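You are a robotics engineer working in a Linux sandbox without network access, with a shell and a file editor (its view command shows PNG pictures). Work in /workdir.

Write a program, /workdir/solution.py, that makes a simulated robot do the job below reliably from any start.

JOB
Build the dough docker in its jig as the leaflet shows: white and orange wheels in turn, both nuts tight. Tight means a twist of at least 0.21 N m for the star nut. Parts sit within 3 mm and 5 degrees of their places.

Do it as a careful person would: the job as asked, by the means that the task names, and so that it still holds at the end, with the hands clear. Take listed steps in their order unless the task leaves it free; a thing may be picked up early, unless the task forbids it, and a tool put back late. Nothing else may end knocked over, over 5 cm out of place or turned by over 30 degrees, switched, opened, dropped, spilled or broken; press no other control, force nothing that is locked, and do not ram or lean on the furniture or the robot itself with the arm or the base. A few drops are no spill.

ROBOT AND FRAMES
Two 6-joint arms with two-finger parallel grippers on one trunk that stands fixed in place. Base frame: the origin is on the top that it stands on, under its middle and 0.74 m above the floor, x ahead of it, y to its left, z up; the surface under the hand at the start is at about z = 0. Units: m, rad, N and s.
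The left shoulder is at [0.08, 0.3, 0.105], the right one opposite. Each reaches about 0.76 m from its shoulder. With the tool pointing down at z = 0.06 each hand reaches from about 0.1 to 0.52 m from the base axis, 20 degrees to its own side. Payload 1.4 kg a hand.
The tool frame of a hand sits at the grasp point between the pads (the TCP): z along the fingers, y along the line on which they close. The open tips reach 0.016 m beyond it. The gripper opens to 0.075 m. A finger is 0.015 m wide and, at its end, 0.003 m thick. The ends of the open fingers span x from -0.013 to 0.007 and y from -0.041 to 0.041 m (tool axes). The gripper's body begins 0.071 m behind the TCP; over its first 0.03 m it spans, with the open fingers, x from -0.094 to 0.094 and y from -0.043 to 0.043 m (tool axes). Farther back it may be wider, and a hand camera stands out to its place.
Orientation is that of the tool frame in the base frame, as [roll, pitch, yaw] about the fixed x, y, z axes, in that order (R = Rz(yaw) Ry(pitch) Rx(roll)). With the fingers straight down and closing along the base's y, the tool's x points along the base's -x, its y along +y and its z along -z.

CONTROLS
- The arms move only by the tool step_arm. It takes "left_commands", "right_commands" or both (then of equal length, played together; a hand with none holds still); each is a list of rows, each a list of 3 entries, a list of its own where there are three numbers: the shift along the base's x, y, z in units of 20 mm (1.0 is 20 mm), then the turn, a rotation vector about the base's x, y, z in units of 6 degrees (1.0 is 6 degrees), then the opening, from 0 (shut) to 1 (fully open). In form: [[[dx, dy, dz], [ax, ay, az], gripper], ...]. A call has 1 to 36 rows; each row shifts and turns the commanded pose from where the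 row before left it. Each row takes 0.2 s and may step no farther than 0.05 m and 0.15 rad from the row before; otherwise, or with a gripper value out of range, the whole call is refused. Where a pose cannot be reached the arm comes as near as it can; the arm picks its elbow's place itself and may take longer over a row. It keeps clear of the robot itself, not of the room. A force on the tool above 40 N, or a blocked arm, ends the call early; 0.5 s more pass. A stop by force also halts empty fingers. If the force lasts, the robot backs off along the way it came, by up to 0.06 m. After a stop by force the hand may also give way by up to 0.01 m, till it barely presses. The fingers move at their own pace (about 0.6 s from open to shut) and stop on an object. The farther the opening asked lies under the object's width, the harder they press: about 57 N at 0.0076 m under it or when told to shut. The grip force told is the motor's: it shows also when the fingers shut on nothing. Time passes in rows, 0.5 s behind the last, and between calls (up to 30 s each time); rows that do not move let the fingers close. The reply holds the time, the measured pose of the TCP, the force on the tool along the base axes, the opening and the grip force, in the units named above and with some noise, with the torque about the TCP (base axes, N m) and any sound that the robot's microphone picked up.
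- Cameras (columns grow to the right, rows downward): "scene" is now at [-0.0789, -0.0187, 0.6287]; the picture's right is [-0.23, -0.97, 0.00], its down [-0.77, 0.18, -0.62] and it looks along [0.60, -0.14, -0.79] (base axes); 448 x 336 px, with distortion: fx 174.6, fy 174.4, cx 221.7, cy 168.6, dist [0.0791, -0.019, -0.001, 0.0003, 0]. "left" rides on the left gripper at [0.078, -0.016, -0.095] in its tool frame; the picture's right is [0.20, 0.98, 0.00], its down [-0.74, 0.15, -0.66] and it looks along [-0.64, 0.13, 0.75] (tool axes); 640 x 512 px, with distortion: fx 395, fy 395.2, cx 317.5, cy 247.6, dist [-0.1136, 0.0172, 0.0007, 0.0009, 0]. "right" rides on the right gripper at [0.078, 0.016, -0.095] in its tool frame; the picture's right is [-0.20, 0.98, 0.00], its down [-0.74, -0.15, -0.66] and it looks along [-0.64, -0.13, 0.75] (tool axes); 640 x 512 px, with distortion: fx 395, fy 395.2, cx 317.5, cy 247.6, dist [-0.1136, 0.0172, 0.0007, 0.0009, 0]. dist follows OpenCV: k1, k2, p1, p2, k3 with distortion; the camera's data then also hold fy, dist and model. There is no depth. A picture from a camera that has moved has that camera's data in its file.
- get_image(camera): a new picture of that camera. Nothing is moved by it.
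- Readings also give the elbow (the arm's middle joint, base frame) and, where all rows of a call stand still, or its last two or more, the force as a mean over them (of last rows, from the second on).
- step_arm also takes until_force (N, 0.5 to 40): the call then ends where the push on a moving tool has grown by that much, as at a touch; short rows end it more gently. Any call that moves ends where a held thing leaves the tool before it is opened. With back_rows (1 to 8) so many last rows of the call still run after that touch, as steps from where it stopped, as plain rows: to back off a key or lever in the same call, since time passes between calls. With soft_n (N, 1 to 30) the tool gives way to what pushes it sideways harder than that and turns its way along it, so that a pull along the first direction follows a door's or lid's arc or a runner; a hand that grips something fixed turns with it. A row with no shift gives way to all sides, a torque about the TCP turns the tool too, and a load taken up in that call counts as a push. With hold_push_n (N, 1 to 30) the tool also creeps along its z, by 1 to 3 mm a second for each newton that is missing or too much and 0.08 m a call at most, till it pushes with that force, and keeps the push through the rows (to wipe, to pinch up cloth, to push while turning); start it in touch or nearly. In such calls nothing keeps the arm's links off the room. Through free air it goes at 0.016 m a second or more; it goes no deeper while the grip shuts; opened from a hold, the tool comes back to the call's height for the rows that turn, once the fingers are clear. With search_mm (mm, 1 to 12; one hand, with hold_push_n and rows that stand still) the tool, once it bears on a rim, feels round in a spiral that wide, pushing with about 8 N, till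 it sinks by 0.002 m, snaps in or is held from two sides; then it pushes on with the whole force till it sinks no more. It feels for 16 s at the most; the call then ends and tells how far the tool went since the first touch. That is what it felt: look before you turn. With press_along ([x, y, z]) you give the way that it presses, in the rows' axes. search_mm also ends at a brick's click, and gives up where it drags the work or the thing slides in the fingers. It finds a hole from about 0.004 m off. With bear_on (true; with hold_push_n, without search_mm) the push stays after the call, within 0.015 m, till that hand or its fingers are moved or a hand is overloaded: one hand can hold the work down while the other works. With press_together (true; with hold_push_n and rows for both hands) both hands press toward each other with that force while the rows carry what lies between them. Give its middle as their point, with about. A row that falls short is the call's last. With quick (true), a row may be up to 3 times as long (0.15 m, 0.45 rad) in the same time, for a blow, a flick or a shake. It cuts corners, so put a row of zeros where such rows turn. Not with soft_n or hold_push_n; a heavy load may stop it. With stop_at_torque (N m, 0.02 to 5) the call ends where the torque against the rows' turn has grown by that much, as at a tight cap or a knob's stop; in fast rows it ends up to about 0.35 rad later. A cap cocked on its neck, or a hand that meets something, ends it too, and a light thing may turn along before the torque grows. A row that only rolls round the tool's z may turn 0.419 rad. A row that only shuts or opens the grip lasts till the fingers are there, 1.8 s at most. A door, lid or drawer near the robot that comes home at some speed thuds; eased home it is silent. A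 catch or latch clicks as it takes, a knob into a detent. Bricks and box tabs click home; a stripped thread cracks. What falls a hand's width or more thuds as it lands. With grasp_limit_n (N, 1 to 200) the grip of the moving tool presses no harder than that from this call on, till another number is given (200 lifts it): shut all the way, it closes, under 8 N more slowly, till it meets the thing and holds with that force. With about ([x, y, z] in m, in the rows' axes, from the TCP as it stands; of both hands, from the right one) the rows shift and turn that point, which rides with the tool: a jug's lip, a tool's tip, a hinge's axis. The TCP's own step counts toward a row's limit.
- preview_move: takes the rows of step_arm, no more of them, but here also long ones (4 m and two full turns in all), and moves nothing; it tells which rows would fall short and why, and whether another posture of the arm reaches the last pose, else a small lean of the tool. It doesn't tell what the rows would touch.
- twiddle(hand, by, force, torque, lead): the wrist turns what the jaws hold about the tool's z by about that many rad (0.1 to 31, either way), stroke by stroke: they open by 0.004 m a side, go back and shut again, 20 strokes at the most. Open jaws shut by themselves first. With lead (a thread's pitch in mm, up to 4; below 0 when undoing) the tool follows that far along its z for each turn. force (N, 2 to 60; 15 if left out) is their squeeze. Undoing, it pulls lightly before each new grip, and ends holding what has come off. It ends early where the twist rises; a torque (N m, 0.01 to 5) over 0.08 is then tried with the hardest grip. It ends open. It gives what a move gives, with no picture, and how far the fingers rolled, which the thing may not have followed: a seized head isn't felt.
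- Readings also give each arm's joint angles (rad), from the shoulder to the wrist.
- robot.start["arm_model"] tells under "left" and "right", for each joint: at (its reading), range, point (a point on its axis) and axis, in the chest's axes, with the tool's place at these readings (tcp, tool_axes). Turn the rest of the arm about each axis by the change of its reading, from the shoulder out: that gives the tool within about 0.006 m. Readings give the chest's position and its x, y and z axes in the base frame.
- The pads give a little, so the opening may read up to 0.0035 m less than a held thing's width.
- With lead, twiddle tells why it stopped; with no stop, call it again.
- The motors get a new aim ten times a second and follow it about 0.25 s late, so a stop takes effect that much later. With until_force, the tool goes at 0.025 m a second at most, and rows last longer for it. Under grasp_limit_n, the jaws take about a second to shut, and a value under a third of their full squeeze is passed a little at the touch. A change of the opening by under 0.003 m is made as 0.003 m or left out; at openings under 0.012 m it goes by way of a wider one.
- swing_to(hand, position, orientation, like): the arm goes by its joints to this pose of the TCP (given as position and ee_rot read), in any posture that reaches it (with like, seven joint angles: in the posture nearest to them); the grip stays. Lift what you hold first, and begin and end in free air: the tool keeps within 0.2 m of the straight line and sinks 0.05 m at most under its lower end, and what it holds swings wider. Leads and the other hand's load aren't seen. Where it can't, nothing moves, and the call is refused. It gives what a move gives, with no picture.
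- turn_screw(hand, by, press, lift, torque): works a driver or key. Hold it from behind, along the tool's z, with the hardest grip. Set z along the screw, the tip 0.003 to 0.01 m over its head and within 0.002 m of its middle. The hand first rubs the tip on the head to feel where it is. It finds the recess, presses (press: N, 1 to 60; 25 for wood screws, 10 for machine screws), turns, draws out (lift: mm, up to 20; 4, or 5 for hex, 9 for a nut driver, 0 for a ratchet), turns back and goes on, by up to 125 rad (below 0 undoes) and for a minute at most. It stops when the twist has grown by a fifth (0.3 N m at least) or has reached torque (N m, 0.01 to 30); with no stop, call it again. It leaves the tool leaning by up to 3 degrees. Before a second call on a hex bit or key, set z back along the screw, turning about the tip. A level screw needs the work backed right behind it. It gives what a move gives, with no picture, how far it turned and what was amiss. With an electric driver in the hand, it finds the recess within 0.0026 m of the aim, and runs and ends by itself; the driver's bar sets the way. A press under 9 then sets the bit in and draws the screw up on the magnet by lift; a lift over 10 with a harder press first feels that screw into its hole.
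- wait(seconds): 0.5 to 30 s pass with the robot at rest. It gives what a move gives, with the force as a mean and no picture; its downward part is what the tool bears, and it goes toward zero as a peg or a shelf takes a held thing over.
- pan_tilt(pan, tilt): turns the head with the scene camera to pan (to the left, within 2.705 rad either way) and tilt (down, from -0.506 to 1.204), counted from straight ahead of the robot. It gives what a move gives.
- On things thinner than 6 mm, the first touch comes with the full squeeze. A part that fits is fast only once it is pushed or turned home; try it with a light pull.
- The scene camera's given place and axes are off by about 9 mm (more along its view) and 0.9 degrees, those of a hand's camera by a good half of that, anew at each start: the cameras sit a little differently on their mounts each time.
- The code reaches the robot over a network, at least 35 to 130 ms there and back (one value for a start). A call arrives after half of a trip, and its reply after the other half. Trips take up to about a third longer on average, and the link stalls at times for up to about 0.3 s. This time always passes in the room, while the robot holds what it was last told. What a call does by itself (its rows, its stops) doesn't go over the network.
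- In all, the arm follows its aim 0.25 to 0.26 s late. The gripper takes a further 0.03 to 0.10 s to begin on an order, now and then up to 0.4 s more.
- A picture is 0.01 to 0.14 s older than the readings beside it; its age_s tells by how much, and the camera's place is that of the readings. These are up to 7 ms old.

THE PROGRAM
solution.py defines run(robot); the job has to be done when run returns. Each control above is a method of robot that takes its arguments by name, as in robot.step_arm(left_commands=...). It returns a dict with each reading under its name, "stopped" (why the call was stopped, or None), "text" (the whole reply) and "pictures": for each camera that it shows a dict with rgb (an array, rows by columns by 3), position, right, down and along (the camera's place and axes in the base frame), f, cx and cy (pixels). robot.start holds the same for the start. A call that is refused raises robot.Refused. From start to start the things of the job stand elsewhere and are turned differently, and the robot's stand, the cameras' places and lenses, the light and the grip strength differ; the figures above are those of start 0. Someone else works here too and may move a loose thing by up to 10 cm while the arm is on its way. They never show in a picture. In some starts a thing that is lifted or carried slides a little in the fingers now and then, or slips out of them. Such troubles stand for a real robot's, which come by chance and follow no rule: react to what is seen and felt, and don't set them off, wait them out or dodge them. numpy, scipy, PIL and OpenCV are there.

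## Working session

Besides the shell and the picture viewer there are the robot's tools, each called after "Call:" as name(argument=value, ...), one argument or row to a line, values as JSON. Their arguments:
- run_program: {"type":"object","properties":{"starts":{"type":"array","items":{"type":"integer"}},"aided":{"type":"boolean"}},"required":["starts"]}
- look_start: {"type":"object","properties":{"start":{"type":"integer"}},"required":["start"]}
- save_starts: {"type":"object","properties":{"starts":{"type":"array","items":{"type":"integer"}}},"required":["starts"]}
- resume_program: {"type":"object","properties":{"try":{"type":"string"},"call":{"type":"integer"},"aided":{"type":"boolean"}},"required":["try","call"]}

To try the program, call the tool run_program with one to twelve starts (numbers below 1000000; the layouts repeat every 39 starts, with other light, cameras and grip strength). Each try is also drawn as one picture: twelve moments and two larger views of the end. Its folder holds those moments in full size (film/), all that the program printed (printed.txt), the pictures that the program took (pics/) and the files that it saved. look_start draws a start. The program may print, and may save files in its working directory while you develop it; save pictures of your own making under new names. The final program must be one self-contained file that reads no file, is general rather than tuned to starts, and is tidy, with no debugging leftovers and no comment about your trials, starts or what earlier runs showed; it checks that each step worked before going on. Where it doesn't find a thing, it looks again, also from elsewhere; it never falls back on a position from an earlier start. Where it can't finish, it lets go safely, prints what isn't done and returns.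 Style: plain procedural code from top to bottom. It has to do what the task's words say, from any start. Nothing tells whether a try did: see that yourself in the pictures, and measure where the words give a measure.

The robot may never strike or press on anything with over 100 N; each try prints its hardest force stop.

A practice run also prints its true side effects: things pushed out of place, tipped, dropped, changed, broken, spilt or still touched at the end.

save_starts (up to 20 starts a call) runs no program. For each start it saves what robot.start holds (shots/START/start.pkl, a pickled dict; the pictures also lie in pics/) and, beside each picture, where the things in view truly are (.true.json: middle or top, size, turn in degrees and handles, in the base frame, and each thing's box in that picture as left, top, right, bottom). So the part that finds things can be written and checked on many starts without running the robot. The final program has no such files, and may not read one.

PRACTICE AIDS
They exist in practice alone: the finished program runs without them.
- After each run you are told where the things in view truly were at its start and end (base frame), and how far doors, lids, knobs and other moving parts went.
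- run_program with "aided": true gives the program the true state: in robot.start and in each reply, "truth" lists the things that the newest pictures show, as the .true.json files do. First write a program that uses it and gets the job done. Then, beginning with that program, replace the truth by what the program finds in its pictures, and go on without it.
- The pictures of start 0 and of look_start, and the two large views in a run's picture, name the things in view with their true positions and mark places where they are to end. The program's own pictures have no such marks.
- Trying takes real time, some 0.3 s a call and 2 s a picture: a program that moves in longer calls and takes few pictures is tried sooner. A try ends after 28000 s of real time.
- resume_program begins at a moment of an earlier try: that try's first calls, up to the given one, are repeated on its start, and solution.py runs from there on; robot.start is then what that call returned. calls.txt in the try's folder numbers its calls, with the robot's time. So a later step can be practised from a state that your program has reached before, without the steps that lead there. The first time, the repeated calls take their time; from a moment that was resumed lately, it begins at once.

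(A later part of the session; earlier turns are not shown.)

```bash
cd /workdir; cat src/f_plan.py src/g_survey.py src/g_tray.py
```

```text
# ---------------------------------------------------------------- keeping clear of things

LOW_THINGS = 0.055  # whatever else lies about near the parts is lower than this
MIRROR = {"left": np.ones(6), "right": np.array([-1, 1, 1, 1, -1, -1])}
PARKED = {hand: MIRROR[hand] * [0.6, -0.5, 0.1, 1.3, 0, 0] for hand in HANDS}
OTHER = {"left": "right", "right": "left"}
# Points on the robot: on the wrist's motors in the frame of the fourth link, all others in the tool frame.
MOTOR_SKIN = thinned(shape(lathe((31, 38), (31, 94), sides=12),
                           lathe((33, -38), (33, 38), sides=12)[:, [0, 2, 1]] - 74 * X)["skin"], 0.014)
WRIST_SKIN = thinned(shape(box((-94, 10), (-50, 50), (-100, -59)), lathe((30, -190), (30, -100), sides=12) - 44 * X)["skin"],
                     0.011)
CAMERA_SKIN = thinned(shape(box((72, 104), (0, 32), (-122, -88)),
                            np.vstack([box([-15], (-4, 4), (-132, -124)), box([80], (12, 20), (-112, -104))]))["skin"], 0.011)
FINGER_SKIN = np.vstack([thinned(FINGERS[1]["skin"], 0.009), FINGERS[1]["skin"][FINGERS[1]["skin"][:, 2] > 0]])


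def aimed(point, azimuth, tilt, pad=(0, 0, 0)):
    """Tool poses that bring a point of the pads to a point, pointing down and by `tilt` toward the azimuth."""
    return pose(point, turn(Z, azimuth) @ turn(Y, np.pi - tilt)) @ pose(-np.asarray(pad, float))


def raised(t, height):
    return pose(np.multiply.outer(height, Z)) @ t


def heading(t):
    return np.arctan2(t[..., 1, 0], t[..., 0, 0])


def placed_things(but=()):
    """Shapes and poses of the jig and of all known things that no hand holds."""
    skipped = list(but) + [arm["held"] for arm in ARM.values()]
    things = [(SHAPES[thing["kind"]], thing["pose"]) for thing in WORLD["things"]
              if not any(thing is other for other in skipped)]
    return things + [(SHAPES["jig"], WORLD["jig"])] * (WORLD["jig"] is not None and "jig" not in skipped)


def room_at(points, obstacles, far=0.04):
    """Distance of points to the nearest obstacle, up to `far`."""
    flat = points.reshape(-1, 3)
    room = np.full(len(flat), far)
    low, high = flat.min(0), flat.max(0)
    for model, where in obstacles:
        middle = apply(where, model["middle"])
        if np.linalg.norm(middle - np.clip(middle, low, high)) < np.linalg.norm(model["half"]) + far:
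            local = apply(inverse(where), flat)
            outside = np.linalg.norm(np.maximum(np.abs(local - model["middle"]) - model["half"], 0), axis=1)
            near = np.flatnonzero(outside < room)
            room[near] = np.minimum(room[near], np.maximum(distance_to(model, local[near]), outside[near] - 1e-9))
    return room.reshape(points.shape[:-1])


def rod_distance(points, a, b):
    a, along = a[..., None, :], (b - a)[..., None, :]
    share = np.clip(((points - a) * along).sum(-1) / (along * along).sum(-1), 0, 1)
    return np.linalg.norm(points - a - share[..., None] * along, axis=-1)


def cell_of(points):
    """Row and column in the maps of the table, which have cells of a centimetre."""
    return np.clip((points[..., 1] * 100 + 100).astype(int), 0, 199), np.clip((points[..., 0] * 100).astype(int), 0, 79)


def room_from_robot(hand, q, own):
    """How far points of the tool frame stay from the robot itself, as it reckons it, while the other arm is parked."""
    tools, places, _ = chain(hand, q - ERRORS[hand][0], as_read=True)
    other_tool, other, _ = chain(OTHER[hand], PARKED[OTHER[hand]], as_read=True)
    rods = [(base + [-0.01, -0.06, 0.04], base + [-0.01, 0.06, 0.04], 0.058) for base in BASE.values()]
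    rods += [(places[:, 1], places[:, 2], 0.046), (0 * Z, [-0.06, 0, 0.65], 0.06), (other[0], other[2], 0.07),
             (other[2], other[3], 0.08), (other[3], other_tool[:3, 3], 0.13)]
    points = apply(tools, own)
    return np.min([rod_distance(points, a, b).min(1) - radius for a, b, radius in rods], axis=0)


def rooms(hand, q, width, but=(), load=None, floor=None):
    """The room to the table, the leaflets, the things and the robot (rows) for sets of joint angles (columns).

    A load is given by points in the tool frame. Fingers and load stay above `floor`. Without one they may go low,
    but rather not where the table is not bare.
    """
    tools, places, _ = chain(hand, q)
    wrists = pose(places[:, 4], tools[:, :3, :3] @ TOOL_AT_ZERO.T @ turn(X, -q[:, 5]) @ turn(Z, -q[:, 4]))
    bulk = np.vstack([WRIST_SKIN, CAMERA_SKIN * [1, -1 if hand == "left" else 1, 1]])
    slim = np.vstack([(FINGER_SKIN + width / 2 * Y) * [1, side, 1] for side in (-1, 1)] + [load] * (load is not None))
    points = np.concatenate([apply(tools, slim), apply(tools, bulk), apply(wrists, MOTOR_SKIN)], axis=1)
    cells, heights, n = cell_of(points), points[..., 2], len(slim)
    from_table = heights - np.where(WORLD["bare"][cells], 0.008, LOW_THINGS)
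    from_table[:, :n] = (heights[:, :n] - floor if floor is not None
                         else np.where(WORLD["bare"][cells][:, :n], 1, np.maximum(from_table[:, :n], 0.002)))
    before_leaflets = WORLD["wall"][cells[0]] + 0.25 * heights - points[..., 0] - 0.005
    doubt = np.r_[np.clip(0.1 * (0.005 - slim[:, 2]), 0, 0.004), [0.004] * len(bulk), [0.007] * len(MOTOR_SKIN)]
    from_things = room_at(points, placed_things(but)) - doubt
    return np.vstack([np.min([from_table, before_leaflets, from_things], axis=2),
                      room_from_robot(hand, q, np.vstack([slim, bulk])[::2])])


def load_of(hand):
    """Points on the thing that a hand holds, in the tool frame."""
    thing = ARM[hand]["held"]
    return None if thing is None else apply(thing["in hand"], thinned(SHAPES[thing["kind"]]["skin"], 0.006))


def route(hand, start, goal, margin=0.015):
    """Stops in joint space that lead from one posture to another; None if there are none.

    Each kind of room has to grow from what it is at the ends. The way over the things is tried first, then random ones.
    """
    def room(q):
        return rooms(hand, q, ARM[hand]["width"], load=load_of(hand), floor=LOW_THINGS - margin)

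    def is_free(a, b):
        key = tuple(np.r_[a, b])
        if key not in known:
            q = np.linspace(a, b, int(np.abs(b - a).max() / 0.025) + 2)
            ways = np.linalg.norm(forward(hand, q)[:, :3, 3] - forward(hand, [[start], [goal]])[..., :3, 3], axis=2)
            needed = (ends[..., None] - 0.002 + np.multiply.outer([0.4, 0.15, 0.12, 0.15], ways)).min(1)
            known[key] = (room(q) > np.minimum(needed, margin)).all()
        return known[key]

    known, ends, lifts = {}, room(np.array([start, goal])), (0, 0.12, 0.25, 0.45, 0.7, 1.0)
    for first, last, unfold in sorted(((a, b, c) for a in lifts for b in lifts for c in (0, 0.4, 0.8)), key=sum):
        up, down = start - first * np.eye(6)[1], goal - last * np.eye(6)[1]
        stops = np.maximum([start, up] + [(up + down) / 2 - unfold * np.eye(6)[2]] * (unfold > 0) + [down, goal], LOW + 0.03)
        if is_free(*stops[:2]) and is_free(*stops[-2:]) and all(map(is_free, stops[1:-2], stops[2:-1])):
            return stops
    random, trees = np.random.default_rng(0), ([[start]], [[goal]])
    for side in np.arange(600) % 2:
        path = trees[side][random.integers(len(trees[side]))]
        stop = path[-1] + random.normal([0, -0.4, -0.2, 0, 0, 0], 1) * 0.1 * len(path)
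        if joint_margin(hand, stop) > 0.05 and is_free(path[-1], stop):
            trees[side].append(path + [stop])
            for back in sorted(trees[1 - side], key=lambda back: back[-1][1])[:2]:
                if is_free(stop, back[-1]):
                    print("detour", len(path), len(back))  # DEV
                    return np.array(path + [stop] + back[::-1])[::1 - 2 * side]
    return None


def follow_route(robot, hand, goal):
    stops = route(hand, joints(hand), goal) if joint_margin(hand, goal) > 0 else None
    if stops is None:
        return False
    legs = [joint_line(hand, a, b) for a, b in zip(stops, stops[1:]) if np.abs(b - a).max() > 1e-6]
    reset_command(robot, hand)
    return not legs or follow(robot, hand, np.vstack(legs + [goal]))


def park(robot, hand):
    return np.abs(joints(hand) - PARKED[hand]).max() < 0.1 or follow_route(robot, hand, PARKED[hand])


def travel(robot, hand, goal):
    """Takes the arm through free air to these joint angles, once the other one is out of the way."""
    return park(robot, OTHER[hand]) and follow_route(robot, hand, goal)


# ---------------------------------------------------------------- finding the jig and the parts

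SWEEP = ([(q1, -0.2, 0, 1.42, 0.45, 1.57) for q1 in (0.9, 0.45, 0, -0.45, -0.9, -1.35)] + [(-1.35, -0.2, 0, 1.42, 0.85, 1.57)]
         + [(q1, 0.25, -0.55, 1.42, -0.45, -1.57) for q1 in (-0.6, -0.15, 0.3, 0.75, 1.2)]
         + [(q1, -0.5, 0.15, 1.41, 0, -1.85) for q1 in (1.05, 0.35, -0.35, -0.97)])
IN_RACK = [{"kind": "bolt", "colour": None, "slot": pose([x, 0, 0.008])} for x in (-0.06, -0.015)] + [
    {"kind": "handle", "colour": "blue", "slot": pose([0.04, 0, 0.024], turn(Y, 1.2 * DEG))}]


def look(robot, hand):
    view = make_view(hand, robot.get_image(camera=hand)["pictures"][hand])
    ARM[hand]["motors"] = view["motors"]
    return view


def in_the_way(view, but=()):
    """All that may hide something in a view."""
    held = ARM[view["hand"]]["held"]
    riding = gripper(view["width"])
    if held is not None and not any(held is thing for thing in but):
        riding.append((SHAPES[held["kind"]], held["in hand"]))
    return [(model, view["tool"] @ place) for model, place in riding] + placed_things(but)


def table_around(view, fit):
    """The share of bare table in a ring round a thing."""
    model = SHAPES[fit["kind"]]
    ring = lathe((1, 0), sides=40) * (1.15 * model["half"] + 0.006) + model["middle"] * [1, 1, 0]
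    ring = ring[unhidden(view, model, fit["pose"], ring, in_the_way(view))]
    u, v = to_pixels(view, apply(fit["pose"], ring)).round().astype(int).T
    return (colour_map(view, "table") + colour_map(view, "wood"))[v, u].sum() / (len(ring) + 1)


def things_in(view, spread, kinds=KINDS):
    """Fits of the things that stand on the table in a view, apart from those known already and those far from the jig."""
    return [fit for kind, colour in kinds for fit in detect(view, kind, colour, spread, in_the_way(view))
            if table_around(view, fit) > 0.5 and (WORLD["jig"] is None or gap(fit["pose"], WORLD["jig"]) < 0.6)]


def agreed(fits, within=0.035):
    """The best fit of each thing that was seen, the best attested first."""
    groups = []
    for fit in sorted(fits, key=lambda fit: -fit["score"] * fit["count"] ** 0.25):
        near = [group for group in groups if gap(group[0]["pose"], fit["pose"]) < within]
        near[0].append(fit) if near else groups.append([fit])
    return [group[0] for group in sorted(groups, key=lambda group: -sum(fit["score"] - 0.45 for fit in group))]


def sweep(robot, hand, shift=0.0):
    """Pictures of the table on one side, from high above."""
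    views = []
    for q in SWEEP:
        follow(robot, hand, joint_line(hand, joints(hand), MIRROR[hand] * (q + shift * np.eye(6)[0])))
        views.append(look(robot, hand))
    return views


def calibrate_on_table(views):
    """A first calibration: the parts lie level on the table, and the jig is the same in all views."""
    for stage, spread in enumerate((standing(0.02, 0.05), standing(0.006, 0.02))):
        for view in views:
            place_view(view)
            view["sightings"].clear()
            for fit in things_in(view, spread):
                add_sighting(view, fit)
        jigs = [(view, fit) for view in views * stage
                for fit in detect(view, "jig", "brown", spread, in_the_way(view, ["jig"]))
                if WORLD["jig"] is None or gap(fit["pose"], WORLD["jig"]) < 0.12]
        if jigs:
            best = agreed([fit for _, fit in jigs])[0]["pose"]
            WORLD["jig"] = levelled(best) if WORLD["jig"] is None else WORLD["jig"]
            for view, fit in jigs:
                if gap(fit["pose"], best) < 0.04:
                    add_sighting(view, fit)
        calibrate(2, 1e4)
        calibrate(4)


def area_between(places, grow):
    """A map of the table that marks the area between some places, grown by so many centimetres."""
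    area = np.zeros((200, 80), np.uint8)
    cv2.fillConvexPoly(area, cv2.convexHull(np.transpose(cell_of(np.array(places))[::-1]).astype(np.int32)), 1)
    return cv2.distanceTransform(1 - area, cv2.DIST_L2, 3) <= grow


def map_table(views):
    """Maps where the table is bare but for the job's things, and at which x it ends at a leaflet.

    Colour cannot tell wooden things or the floor from the table, so only the area between the job's things is trusted.
    """
    x, y = np.meshgrid(np.arange(80) / 100 + 0.005, np.arange(200) / 100 - 0.995)
    cells = np.c_[x.ravel(), y.ravel(), 0 * x.ravel()]
    bare = room_at(cells, placed_things()) < 0.025
    for view in views:
        pixels = to_pixels(view, cells)
        seen = in_picture(pixels)
        u, v = pixels[seen].round().astype(int).T
        bare[seen] |= cv2.medianBlur(colour_map(view, "table"), 5)[v, u] > 0
    bare = cv2.erode(cv2.medianBlur(bare.reshape(x.shape).astype(np.uint8), 3), np.ones((3, 3)))
    _, patches, stats, _ = cv2.connectedComponentsWithStats(bare, connectivity=4)
    bare = (bare > 0) & (stats[patches, 4] > 150)
    WORLD["wall"] = np.clip((x * bare).max(1) + 0.005, 0.44, 0.72)
    WORLD["places"] = WORLD["places"] + [where[:3, 3] for _, where in placed_things()]
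    WORLD["bare"] = bare & area_between(WORLD["places"] + [BASE[hand] for hand in WORLD["hands"]], 5)


def loose(kind, colour):
    return [thing for thing in WORLD["things"] if (thing["kind"], thing["colour"]) == (kind, colour) and "seat" not in thing]


def seated(kind):
    return [thing for thing in WORLD["things"] if thing["kind"] == kind and "seat" in thing]


def find_turn(views, handle):
    """Turns the handle on its peg as the pictures show it."""
    poses, votes = spun(handle["pose"], np.arange(-180, 180, 4) * DEG), 0
    grip = apply(poses, box(np.arange(0.04, 0.12, 0.01), (-0.007, 0, 0.007), [0.056])).reshape(-1, 3)
    for view in views:
        pixels = to_pixels(view, grip)
        u, v = (pixels * in_picture(pixels)[:, None]).round().astype(int).T
        votes += (colour_map(view, "blue")[v, u] * in_picture(pixels)).reshape(len(poses), -1).sum(1)
    best, spread = poses[votes.argmax()], np.diag([0.004, 0.004, 0.002, 0.01, 0.01, 0.05])
    fits = [fit_near(view, "handle", "blue", best, 0.006, [0], spread, in_the_way(view, [handle])) for view in views]
    if any(fits):
        handle["pose"] = spun(best, np.median([difference(best, fit["pose"])[5] for fit in fits if fit]))


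def list_things(views):
    """Lists the loose things anew, from pictures of the table. True if no part is missing."""
    things = WORLD["things"]
    things[:] = [thing for thing in things if "seat" in thing]
    spread = standing(0.003, 0.01)
    racks = agreed([fit for view in views for fit in things_in(view, spread, [("rack", "wood")])])
    for rack in racks[:1]:
        where = levelled(rack["pose"])
        things.append({"kind": "rack", "colour": "wood", "pose": where})
        things += [dict(slot, pose=where @ slot["slot"]) for slot in IN_RACK]
    for handle in loose("handle", "blue"):
        find_turn(views, handle)
    found = agreed([fit for view in views for fit in things_in(view, spread)])
    found.sort(key=lambda fit: sum(np.linalg.norm(fit["pose"][:3, 3] - place) < 0.02 for place in WORLD["missed"]))
    for (kind, colour), count in zip(KINDS, (3, 2, 2, 2)):
        count -= sum(thing["colour"] == colour for thing in seated(kind))
        things += [{"kind": kind, "colour": colour, "pose": levelled(fit["pose"])}
                   for fit in found if fit["colour"] == colour][:count]
    return len(things) == 13


def postures_seeing(hand, points, nearest, farthest, margin, count=20000):
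    """Postures with room to spare from which the hand's camera sees all these points beside the fingers."""
    random, middle = np.random.default_rng(0), points.mean(0)
    azimuth, tilt, roll = random.uniform([-np.pi, 0, -0.6], [np.pi, 1.1, 0.6], (count, 3)).T
    cameras = pose(middle, turn(Z, azimuth) @ turn(X, np.pi + tilt) @ turn(Z, roll))
    rays = np.c_[random.uniform([-0.45, -0.45], [0.45, -0.05], (count, 2)), np.ones(count)]
    rays *= (random.uniform(nearest, farthest, count) / np.linalg.norm(rays, axis=1))[:, None]
    cameras = cameras @ pose(-rays)
    q = backward(hand, cameras @ inverse(mount(hand)))
    local = apply(inverse(cameras), points)
    slopes = local[..., :2] / local[..., 2:]
    q = q[(joint_margin(hand, q) > 0.1) & ((slopes > [-0.8, -0.6]) & (slopes < [0.8, 0.15])).all((1, 2))][:250]
    return q[rooms(hand, q, ARM[hand]["width"], load=load_of(hand), floor=LOW_THINGS).min(0) > margin] if len(q) else q


def sight_jig(view, radius=0.006):
    fit = fit_near(view, "jig", "brown", WORLD["jig"], radius, [0], standing(0.3 * radius, radius), in_the_way(view, ["jig"]))
    if fit:
        add_sighting(view, fit)
        calibrate(2)
    return fit


def calibrate_on_jig(robot, hand):
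    """Looks at the jig from postures as unlike as can be, from afar at first."""
    corners = apply(WORLD["jig"], box((-0.085, 0.085), (-0.036, 0.036), [0.018]))
    taken = [joints(hand)]
    for count, nearest, farthest, margin, radius in ((3, 0.23, 0.36, 0.03, 0.025), (7, 0.16, 0.3, 0.02, 0.012)):
        options = postures_seeing(hand, corners, nearest, farthest, margin)
        for _ in range(count * (len(options) > 0)):
            taken.append(options[np.linalg.norm((options[:, None] - taken) * [1, 1, 1, 1, 1, 0.5], axis=2).min(1).argmax()])
            if travel(robot, hand, taken[-1]):
                sight_jig(look(robot, hand), radius)


def look_around(robot, shift):
    """Finds all loose things anew. While one is missing, it looks from other places too. True if none is missing."""
    views = []
    for shift in (shift, shift + 0.22):
        for hand in WORLD["hands"]:
            if all([park(robot, other) for other in WORLD["hands"]]):
                set_grip(robot, hand, 0)
                views += sweep(robot, hand, shift)
        if views:
            complete = list_things(views)
            map_table(views)
            if complete:
                return True
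    return False


def survey(robot):
    """Calibrates the arms that can reach the jig and finds the things. False if it does not find the jig."""
    take_readings(robot.start)
    for hand in HANDS:
        reset_command(robot, hand)
        follow(robot, hand, joint_line(hand, joints(hand), joints(hand) - [0, 0.5, 0, 0, 0, 0]))
        set_grip(robot, hand, 0)
        follow(robot, hand, joint_line(hand, joints(hand), PARKED[hand]))
    views = []
    for shift in (0, 0.22, -0.12):
        for hand in HANDS:
            if hand in WORLD["hands"] or WORLD["jig"] is not None and gap(WORLD["jig"], pose(BASE[hand])) > 0.6:
                continue
            views += sweep(robot, hand, shift)
            WORLD["things"].clear()
            calibrate_on_table([view for view in views if view["hand"] == hand])
            list_things(views)
            if WORLD["jig"] is None:
                follow(robot, hand, joint_line(hand, joints(hand), PARKED[hand]))
                continue
            WORLD["hands"].append(hand)
            map_table(views)
            set_grip(robot, hand, 0.075)
            calibrate_on_jig(robot, hand)
            park(robot, hand)
    if WORLD["jig"] is None:
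        return False
    for view in views:
        place_view(view)
    complete = list_things(views)
    WORLD["places"].clear()
    map_table(views)
    if not complete:
        look_around(robot, -0.08)
    return True


# ---------------------------------------------------------------- finding parts that have fallen

SEEN_SIZES = {"bolt": 1000, "handle": 3900, "side arm": 1900, "wheel": 1100, "nut": 750}  # mm2
LONG = ("bolt", "handle")


def cover_best(clues, kind, spot):
    """The pose near a spot at which a part lies best within its colour in all views, from ever finer random trials."""
    random, skin = np.random.default_rng(0), SHAPES[kind]["skin"]
    points = thinned(skin, 0.007) - skin.mean(0)
    azimuth, lean, spin = random.normal([0, np.pi / 2 * (kind in LONG), 0], [9, 0.2 if kind in LONG else 0.4, 9], (1500, 3)).T
    poses = pose(spot + random.normal(0, 0.008, (1500, 3)), turn(Z, azimuth) @ turn(X, lean) @ turn(Z, spin))
    for size in np.geomspace(1, 0.08, 10):
        placed = apply(poses, points)
        cost = -1000 * np.minimum(placed[..., 2].min(1), 0)
        for view, misses in clues:
            u, v = np.clip(to_pixels(view, placed.reshape(-1, 3)).round(), 0, [639, 511]).astype(int).T
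            cost += misses[v, u].reshape(len(poses), -1).mean(1)
        best = poses[cost.argsort()[:15]]
        steps = random.normal(0, size, (15, 25, 6)) * random.random((15, 25, 1)) * (np.arange(25) > 0)[:, None]
        poses = (best[:, None] @ pose(0.012 * steps[..., :3], rotmat(0.25 * steps.reshape(-1, 6)[:, 3:]).reshape(15, 25, 3, 3)))
        poses = poses.reshape(-1, 4, 4)
    return best[0] @ pose(-skin.mean(0))


def fit_in_views(views, kind, guess):
    """A part's pose near a guess and how well its edges fit there in the three views that show most of it."""
    model = SHAPES[kind]
    views = sorted(views, key=lambda view: -unhidden(view, model, guess, model["skin"], in_the_way(view)).sum())[:3]
    spread = effect_of_nudge(np.eye(4), pose(model["middle"])) * [0.003, 0.003, 0.003, 0.1, 0.1, 0.3]
    best = (0, guess)
    starts = spun(guess, np.arange(3) * 2 * np.pi / 3 / GRIPS[kind]["turns"]) if kind in ("bolt", "wheel", "nut") else [guess]
    if kind == "bolt":
        starts = [*starts, *(starts @ pose(BOLT_TIP, turn(X, np.pi)))]
    for start in starts:
        fits = [refine(view, model, start, start, spread, in_the_way(view), reach=6) for view in views]
        fits = sorted(filter(None, fits), key=lambda fit: -fit["score"])[:2]
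        if len(fits) == 2:
            mean = nudged(fits[0]["pose"], difference(fits[0]["pose"], fits[1]["pose"]) / 2)
            best = max(best, (np.mean([fit["score"] for fit in fits]), mean), key=lambda option: option[0])
    return best


def rested(kind, where):
    """A pose, raised or lowered a little so that the part just touches what lies under it."""
    poses = raised(where, np.arange(-0.006, 0.0061, 0.0005))
    points = apply(poses, SHAPES[kind]["skin"])
    return poses[np.abs(np.minimum(points[..., 2], room_at(points, placed_things())).min(1)).argmin()]


def find_fallen(views, kind, colour):
    """The pose of a part that lies anyhow on the table or on other things, and is not known yet; None if there is none."""
    clues, spots = [], []
    for view in views:
        known = [placed for placed in in_the_way(view) if placed[0] is not SHAPES["jig"] and placed[0] is not SHAPES["rack"]]
        covered = cv2.dilate(silhouette(view, known), np.ones((7, 7))) > 0
        covered[[0, -1]] = covered[:, [0, -1]] = True
        mask = cv2.medianBlur(colour_map(view, colour or "white"), 3) * ~covered
        clues.append((view, np.where(covered, 2, np.minimum(cv2.distanceTransform(np.uint8(mask == 0), cv2.DIST_L2, 3), 15))))
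        spots += blobs(view, mask, 0.015, 0.35 * SEEN_SIZES[kind], 2.2 * SEEN_SIZES[kind])
    spots = [spot for spot in spots if gap(pose(spot), WORLD["jig"]) < 0.6]
    best = (0.5, None)
    for _ in range(6):
        groups = [[other for other in spots if np.linalg.norm(other - spot) < 0.03] for spot in spots]
        if max(map(len, groups), default=0) < 2:
            break
        spot = np.median(max(groups, key=len), axis=0)
        spots = [other for other in spots if np.linalg.norm(other - spot) > 0.035]
        near = [clue for clue in clues if in_picture(to_pixels(clue[0], spot[None]))[0]]
        score, where = fit_in_views([view for view, _ in near], kind, cover_best(near, kind, spot))
        print("  fallen?", kind, spot, len(near), round(score, 2), apply(where, SHAPES[kind]["middle"]) * 1000, where[:3, 2])  # DEV
        best = max(best, (score, where), key=lambda option: option[0])
    return None if best[1] is None else rested(kind, best[1])
```

```bash
cd /workdir; cat src/h_grip.py src/i_take.py
```

```text
# ---------------------------------------------------------------- choosing how to hold a part

TIP = np.array([0.0003, 0, 0.0155])  # the middle of the fingertips' ends, which are 11 mm wide
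JIG_TOP, BOLT_TOP = 0.018, 0.16
# width: between the pads; turns: how many turned poses look alike; azimuths, tilts: of the hand, in degrees;
# spots: x and z on the part of the fingertips' lowest corner. The first tilts and spots are liked best.
GRIPS = {
    "bolt": dict(width=0.008, turns=4, azimuths=range(0, 360, 15), tilts=(16, 10, 20), spots=[(0, 0.086)]),
    "side arm": dict(width=0.0237, turns=2, azimuths=(0, 180), tilts=(24, 18, 30, 12, 36),
                     spots=[(0, 0.001), (-0.025, 0.001), (0.025, 0.001)]),
    "wheel": dict(width=0.03, turns=10, azimuths=range(0, 360, 36), tilts=(22, 28, 16, 34), spots=[(0, 0.0135)]),
    "handle": dict(width=0.0176, turns=1, azimuths=range(0, 360, 15), tilts=(30, 25, 35, 40, 45, 50),
                   spots=[(0, 0.066), (0, 0.076)]),
    "nut": dict(width=0.03, turns=6, azimuths=range(30, 360, 60), tilts=(22, 16, 28, 34), spots=[(0, 0.004)]),
}
# What goes where, in the leaflet's order: kind, colour, x and z in the jig's frame.
STEPS = ([("bolt", None, x, 0.01) for x in POCKETS[::-1]] + [("side arm", "blue", np.mean(POCKETS), 0.018)]
         + [("wheel", ("white", "orange")[i % 2], POCKETS[0], 0.026 + 0.022 * i) for i in range(5)]
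         + [("handle", "blue", POCKETS[1], 0.026), ("side arm", "blue", np.mean(POCKETS), 0.138)]
         + [("nut", "black", x, 0.146) for x in POCKETS[::-1]])


def seat_of(step):
    return WORLD["jig"] @ pose([step[2], 0, step[3]])


def spun(t, angle):
    """A pose turned about its own z."""
    return t @ pose(rotation=turn(Z, angle))


def azimuth_of(tool):
    """The level direction, square to the closing of the jaws, that leads away from the hand's camera."""
    return np.arctan2(-tool[..., 0, 1], tool[..., 1, 1])


def holds_of(azimuths, tilts, spots, skews=(0,), **_):
    """Tool poses in the frame of a part that they hold, azimuth by azimuth, and how little each is liked."""
    a, t, s, k = np.indices((len(azimuths), len(tilts), len(spots), len(skews))).reshape(4, -1)
    tilt, skew, (x, z) = np.take(tilts, t) * DEG, np.take(skews, k) * DEG, np.take(spots, s, axis=0).T
    pad = 0.003 * np.clip(tilt / (15 * DEG), -1, 1)
    point = np.c_[x, 0 * x, z + (0.0055 - np.abs(pad)) * np.abs(np.sin(tilt))]
    holds = spun(np.eye(4), np.take(azimuths, a) * DEG) @ aimed(point, skew, tilt, TIP + np.outer(pad, X))
    return holds, 0.2 * t + 0.5 * (s > 0) + np.abs(skew) / (10 * DEG)


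def opening(kind, hold=np.eye(4)):
    """How wide the jaws open to take a part."""
    return GRIPS[kind]["width"] + 0.012 + 0.045 * abs(hold[0, 1]) * (kind == "side arm")


def hover_height(thing, tool):
    """How far over its grip the hand waits before it takes a thing, and lifts the thing afterwards."""
    top = max(apply(thing["pose"], SHAPES[thing["kind"]]["skin"])[:, 2].max(), 0.022)
    return top + 0.016 - apply(tool, TIP)[..., 2]


def entry_height(kind, seat):
    """How far over its seat a part is about to meet its pocket or its bolts."""
    return (JIG_TOP if kind == "bolt" else BOLT_TOP) - seat[2, 3]


def columns(hand, tools, heights, width, but):
    """Joint margins and room to spare for tool poses (rows) that are raised by several heights (columns)."""
    q = backward(hand, raised(tools[:, None], heights))
    margin = joint_margin(hand, q)
    room = np.full(margin.shape, -1.0)
    able = margin.min(1) > 0.04
    if able.any():
        room[able] = rooms(hand, q[able].reshape(-1, 6), width, but).min(0).reshape(able.sum(), -1)
    return margin, room


def strain(margin, room):
    """A cost that grows as the joints near their stops and as the room runs out."""
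    cost = (0.12 / np.maximum(margin, 0.01)) ** 2 + (0.008 / np.maximum(room + 0.002, 1e-4)) ** 2
    return np.where((margin > 0.04) & (room > 0), cost, np.inf)


def picking_cost(hand, thing, tools):
    heights = np.outer(hover_height(thing, tools), [0, 0.5, 1])
    margin, room = columns(hand, tools, heights, opening(thing["kind"]), [thing])
    return strain(margin.min(1), room.min(1))


def placing_cost(hand, thing, seat, tools):
    """The cost of tool poses that seat a part, and how far above its seat each has to let go of it."""
    kind = thing["kind"]
    top = entry_height(kind, seat) + 0.012
    heights = np.linspace(0, top, int(top / 0.005) + 2)
    margin, room = columns(hand, tools, heights[None], opening(kind), [thing])
    room = np.minimum.accumulate(room[:, ::-1], axis=1)[:, ::-1]
    may_drop = heights < {"wheel": 0.085, "side arm": 0.085, "handle": 0.012}.get(kind, 0.001)
    cost = np.where(may_drop, strain(margin.min(1)[:, None], room) + (heights / 0.04) ** 2 + (heights / 0.066) ** 10, np.inf)
    return cost.min(1), heights[cost.argmin(1)]


def choose_grip(thing, seat, attempt=0):
    """The cost, the hand and its pose on a part with which the part is best taken and seated.

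    Later attempts come to other choices among the good ones.
    """
    grip, options = GRIPS[thing["kind"]], [(np.inf, None, None)]
    holds, dislike = holds_of(**grip)
    dislike = dislike + 2 * attempt * np.random.default_rng(attempt).random(len(holds))
    for hand in WORLD["hands"]:
        cost = picking_cost(hand, thing, thing["pose"] @ holds) + dislike
        if np.isfinite(cost).any():
            cost += np.tile(placing_cost(hand, thing, seat, seat @ holds)[0].reshape(grip["turns"], -1).min(0), grip["turns"])
            options.append((cost.min(), hand, holds[cost.argmin()]))
    return min(options, key=lambda option: option[0])


def choose_turn(hand, seat):
    """The seat turned as suits the way the part is held, and the height at which to let go; None if nothing suits."""
    thing = ARM[hand]["held"]
    turns = GRIPS[thing["kind"]]["turns"]
    seats = spun(seat, np.arange(turns) * 2 * np.pi / turns)
    cost, drop = placing_cost(hand, thing, seat, seats @ inverse(thing["in hand"]))
    return (seats[cost.argmin()], drop[cost.argmin()]) if np.isfinite(cost.min()) else None


def choose_any_grip(thing):
    """Like choose_grip, for a flat part that is only to be moved on the table."""
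    grip = dict(GRIPS[thing["kind"]], tilts=(10, 0, 20, -8, 28, -16, 35, -24, 42, -30, -35))
    if thing["kind"] == "side arm":
        grip.update(skews=(0, -15, 15, -30, 30, -45, 45))
    else:
        grip.update(skews=(0, -9, 9, -18, 18, -27, 27), spots=[(x, grip["spots"][0][1]) for x in (0, -0.005, 0.005)])
    holds, dislike = holds_of(**grip)
    costs = [picking_cost(hand, thing, thing["pose"] @ holds) + dislike for hand in WORLD["hands"]]
    which, best = np.unravel_index(np.argmin(costs), np.shape(costs))
    return costs[which][best], WORLD["hands"][which], holds[best]


def cost_beside_stack(thing):
    """The cost of taking a part when all that comes before the last of its kind stands in the jig."""
    things = WORLD["things"]
    stack = STEPS[:max(i for i, step in enumerate(STEPS) if step[0] == thing["kind"])]
    WORLD["things"] = ([other for other in things if "slot" not in other or all(step[0] != other["kind"] for step in stack)]
                       + [{"kind": step[0], "pose": seat_of(step)} for step in stack])
    holds, dislike = holds_of(**GRIPS[thing["kind"]])
    cost = min((picking_cost(hand, thing, thing["pose"] @ holds) + dislike).min() for hand in WORLD["hands"])
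    WORLD["things"] = things
    return cost


def choose_spot(hand, thing, hold):
    """A free spot on the table where a part held like this can be put down and then be taken well."""
    x, y = np.meshgrid(np.arange(0.1, 0.44, 0.02), np.arange(-0.6, 0.7, 0.02))
    spots = np.c_[x.ravel(), y.ravel(), 0 * x.ravel()]
    gaps = room_at(spots, placed_things([thing]), 0.1)
    safe = cv2.erode(WORLD["bare"].astype(np.uint8), np.ones((9, 9))) * area_between(WORLD["places"], 0)
    free = (gaps > 0.05) & (safe[cell_of(spots)] > 0)
    ahead, place = spots - BASE[hand], thing["pose"]
    cost = np.abs(np.linalg.norm(ahead, axis=1) - 0.27) - 2 * gaps + 0.2 * np.linalg.norm(spots - place[:3, 3], axis=1)
    best = (np.inf, None)
    for i in np.flatnonzero(free)[cost[free].argsort()][:60:3]:
        thing["pose"] = pose(spots[i], turn(Z, np.arctan2(ahead[i, 1], ahead[i, 0]) - azimuth_of(hold)))
        total = picking_cost(hand, thing, (thing["pose"] @ hold)[None])[0]
        total += cost_beside_stack(thing) if np.isfinite(total) else 0
        best = min(best, (total, thing["pose"]), key=lambda option: option[0])
        if total < 8:
            break
    thing["pose"] = place
    return best[1]


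def choose_drag(thing):
    """The hand, its pose with the shut fingertips on top of a part, and a shift that draws the part into the open."""
    model, best = SHAPES[thing["kind"]], (np.inf, None, None, None)
    azimuth, tilt = np.mgrid[0:360:15, 10:46:7].reshape(2, -1) * DEG
    tools = aimed(apply(thing["pose"], 2 * model["middle"] * Z), azimuth, tilt, TIP + 0.0055 * X)
    for shift in lathe((0.03, 0)):
        room = room_at(apply(thing["pose"], model["skin"]) + np.outer([0, 0.2, 0.5, 1], shift)[:, None], placed_things([thing]))
        for hand in WORLD["hands"] * int(room[1:].min() > min(room[0].min(), 0.003)):
            ends = [columns(hand, pose(way) @ tools, [[0, 0.025]], 0, [thing]) for way in (0 * shift, shift)]
            cost = strain(*np.min(ends, axis=(0, 3))) + 0.1 / room[3].min()
            best = min(best, (cost.min(), hand, tools[cost.argmin()], shift), key=lambda option: option[0])
    return best


# ---------------------------------------------------------------- taking parts

def fit_thread(view, bolt, radius):
    """A standing bolt's pose, from the bright thread at its tip. Of two likely ones it takes the nearer."""
    model, blockers = SHAPES["thread"], in_the_way(view, [bolt])
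    spread = np.diag([0.0004, 0.0004, 0.0007, radius / 0.15, radius / 0.15, 0.001])
    starts = [search(view, model, bolt["pose"], reach, [0], None, blockers) for reach in (0.003, radius)]
    fits = [refine(view, model, start, bolt["pose"], spread, blockers, 2.5) for start in starts if start is not None]
    return max([fit for fit in fits if fit and fit["score"] > 0.5], default=None,
               key=lambda fit: fit["score"] - 0.12 / radius * np.linalg.norm(tip_of(fit) - tip_of(bolt)))


def locate(view, thing, radius=0.012):
    """Finds a loose thing anew, near its known place."""
    kind, blockers = thing["kind"], in_the_way(view, [thing])
    if kind == "bolt":
        fit = fit_thread(view, thing, radius)
    elif kind == "handle":
        fit = fit_near(view, kind, "blue", thing["pose"], radius, [0], np.diag([0.02, 0.02, 0.0015, 0.01, 0.01, 0.005]), blockers)
    else:
        fit = fit_near(view, kind, thing["colour"], thing["pose"], radius, np.arange(-12, 13, 4) * DEG,
                       standing(0.0015, 0.008), blockers)
    print("located", kind, fit and (round(float(fit["score"]), 2), mm(thing["pose"], fit["pose"])))  # DEV
    if fit:
        thing["pose"] = fit["pose"]
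    else:
        WORLD["missed"].append(thing["pose"][:3, 3])
    return fit is not None


def upright(thing, height):
    """A thing's pose, set level without moving the point at this height on its axis."""
    point = apply(thing["pose"], height * Z)
    return pose(point - height * Z, turn(Z, heading(thing["pose"])))


def holding(hand):
    """Whether the jaws still have their part."""
    arm = ARM[hand]
    if arm["held"] is not None and arm["width"] < 0.5 * GRIPS[arm["held"]["kind"]]["width"]:
        print("The", arm["held"]["kind"], "has slipped out of the fingers.")
        arm["held"] = None
    return arm["held"] is not None


def held_pose(hand):
    return tool_pose(hand) @ ARM[hand]["held"]["in hand"]


def carrying(hand, where):
    """The tool pose that has the held part at this pose."""
    return where @ inverse(ARM[hand]["held"]["in hand"])


def locate_in_hand(view):
    """Finds how the held part lies between the fingers: as it was gripped or, if that fits far worse, slid or swung."""
    if not holding(view["hand"]):
        return False
    thing = ARM[view["hand"]]["held"]
    model, gripped = SHAPES[thing["kind"]], view["tool"] @ thing["as gripped"]
    blockers = in_the_way(view, [thing, "jig"] + loose("rack", "wood"))
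    pads = inverse(thing["as gripped"]) @ pose(TIP)
    shift, spin = {"bolt": (0.0008, 0.05), "handle": (0.001, 0.005), "side arm": (0.001, 0.03)}.get(thing["kind"], (0.002, 0.1))

    def fitted(start, expected, shift, swing):
        spread = np.c_[effect_of_nudge(np.eye(4), pads) * [shift, 0.0006, shift, 0.012, swing, 0.012], spin * np.eye(6)[5]]
        fit = None if start is None else refine(view, model, start, expected, spread, blockers, 5, 0.3)
        return (fit["score"], fit["pose"]) if fit else (0, None)

    score, where = fitted(view["tool"] @ thing["in hand"], gripped, shift, 0.015)
    if score < 0.66:
        guesses = [raised(gripped @ pads @ pose(rotation=turn(Y, swing * DEG)) @ inverse(pads), -slip)
                   for swing in range(-18, 19, 6) for slip in np.arange(0, 0.006 + 0.5 * model["half"][2], 0.0035)]
        yaws = np.array([-1, 0, 1]) * spin
        slid = max((fitted(search(view, model, guess, 0.008, yaws, thing["colour"], blockers), guess, 0.004, 0.1)
                    for guess in guesses), key=lambda fit: fit[0])
        print("  wide %.2f %.2f" % (score, slid[0]), slid[1] is not None and mm(gripped, slid[1]))  # DEV
        if slid[0] > score + 0.15:
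            score, where = slid
            thing["as gripped"] = inverse(view["tool"]) @ where
    print("in hand %.2f %.2f" % (score, score), where is not None and mm(gripped, where))  # DEV
    if score > 0.4:
        thing["in hand"] = inverse(view["tool"]) @ where
    return score > 0.4


def squared(in_hand, kind, height):
    """A part's pose in the hand once the shutting jaws have centred it and turned its flats to them."""
    if kind in ("side arm", "nut"):
        period = 2 * np.pi / GRIPS[kind]["turns"]
        askew = np.arctan2(in_hand[1, 1], in_hand[1, 0]) - np.pi / 2 - GRIPS[kind]["azimuths"][0] * DEG
        in_hand = spun(in_hand, (askew + period / 2) % period - period / 2)
    return pose(-apply(in_hand, height * Z)[1] * Y) @ in_hand


def lift_height(thing):
    """How far a thing goes straight up or down at its place on the table or in the rack."""
    return {"bolt": 0.03, "handle": 0.06}.get(thing["kind"], 0.025)


def take(robot, hand, thing, hold):
    """Picks a thing up with the hand at this pose on it. False if it is not there or does not come along."""
    kind, arm, height = thing["kind"], ARM[hand], apply(hold, TIP)[2]
    set_grip(robot, hand, opening(kind, hold))
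    goal = upright(thing, height) @ hold
    for _ in range(3):
        expected, hover = goal, hover_height(thing, goal)
        if not travel(robot, hand, backward(hand, raised(goal, hover))) or not locate(look(robot, hand), thing):
            return False
        goal = upright(thing, height) @ hold
        if np.linalg.norm(goal[:3, 3] - expected[:3, 3]) < 0.005:
            break
    there = slide(robot, hand, raised(goal, hover - 0.004), free=True) and slide(robot, hand, raised(goal, 0.002), free=True)
    if there:
        settle(robot, hand, goal, TIP, (1.2, 1.2, 0.7), 4)
        there = np.linalg.norm(apply(tool_pose(hand), TIP) - apply(goal, TIP)) < 0.004
    print("at grip", mm(goal, tool_pose(hand)))  # DEV
    if not there or abs(set_grip(robot, hand, 0) + 0.001 - GRIPS[kind]["width"]) > 0.004:
        set_grip(robot, hand, opening(kind, hold))
        lift(robot, hand, hover)
        return False
    thing["in hand"] = thing["as gripped"] = squared(inverse(tool_pose(hand)) @ thing["pose"], kind, height)
    arm["held"] = thing
    IN_RACK[:] = [slot for slot in IN_RACK if slot["slot"] is not thing.get("slot")]
    for _ in range(3):
        short = thing["pose"][2, 3] + lift_height(thing) - held_pose(hand)[2, 3]
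        if short > 0.006:
            lift(robot, hand, short)
            if not locate_in_hand(look(robot, hand)):
                return False
    return True


def let_go(robot, hand, where, top=0.0):
    """Opens the jaws and lifts them over the part, which is then at this pose, and over the height `top`."""
    thing = ARM[hand]["held"]
    set_grip(robot, hand, opening(thing["kind"], inverse(thing["in hand"])))
    ARM[hand]["held"], thing["pose"] = None, where
    tool = tool_pose(hand)
    lift(robot, hand, max(hover_height(thing, tool), top + 0.016 - apply(tool, TIP)[2]))


def put_down(robot, hand, where):
    """Sets the held part on the table or back in the rack."""
    thing = ARM[hand]["held"]
    if travel(robot, hand, backward(hand, carrying(hand, raised(where, lift_height(thing))))) and holding(hand):
        slide(robot, hand, carrying(hand, raised(where, -0.001)), 0.004)
        let_go(robot, hand, where)
        if "slot" in thing:
            IN_RACK.append({key: thing[key] for key in ("kind", "colour", "slot")})
        return True
    return False


def drag_out(robot, thing):
    """Drags a flat part that the fingers cannot get round a little way over the table."""
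    cost, hand, tool, shift = choose_drag(thing)
    print("drag", thing["kind"], cost, hand, shift, hand and (azimuth_of(tool) / DEG, np.arcsin(tool[2, 0]) / -DEG))  # DEV
    if not np.isfinite(cost):
        return False
    set_grip(robot, hand, 0)
    expected = thing["pose"][:3, 3]
    if not travel(robot, hand, backward(hand, raised(tool, 0.025))) or not locate(look(robot, hand), thing):
        return False
    tool = pose(thing["pose"][:3, 3] - expected) @ tool
    slide(robot, hand, raised(tool, 0.004), 0.005, free=True)
    if settle(robot, hand, raised(tool, 0.003), TIP, (1, 1, 1), 4) and press(robot, hand, tool, TIP, -2.5 * Z):
        press(robot, hand, pose(shift) @ tool, TIP, 1.5 * shift / np.linalg.norm(shift) - 2.5 * Z)
    lift(robot, hand, 0.025)
    thing["pose"] = pose(shift / 2) @ thing["pose"]
    return locate(look(robot, hand), thing, 0.025)


def move_aside(robot, thing):
    """Moves a flat part that lies awkwardly to a spot where it can be taken well."""
    for may_drag in (True, True, True, False):
        cost, hand, hold = choose_any_grip(thing)
        if np.isfinite(cost) or not (may_drag and drag_out(robot, thing)):
            break
    spot = choose_spot(hand, thing, hold) if np.isfinite(cost) else None
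    print("move aside", thing["kind"], thing["pose"][:2, 3], cost, hand, spot is not None and spot[:2, 3])  # DEV
    return spot is not None and take(robot, hand, thing, hold) and put_down(robot, hand, spot)
```

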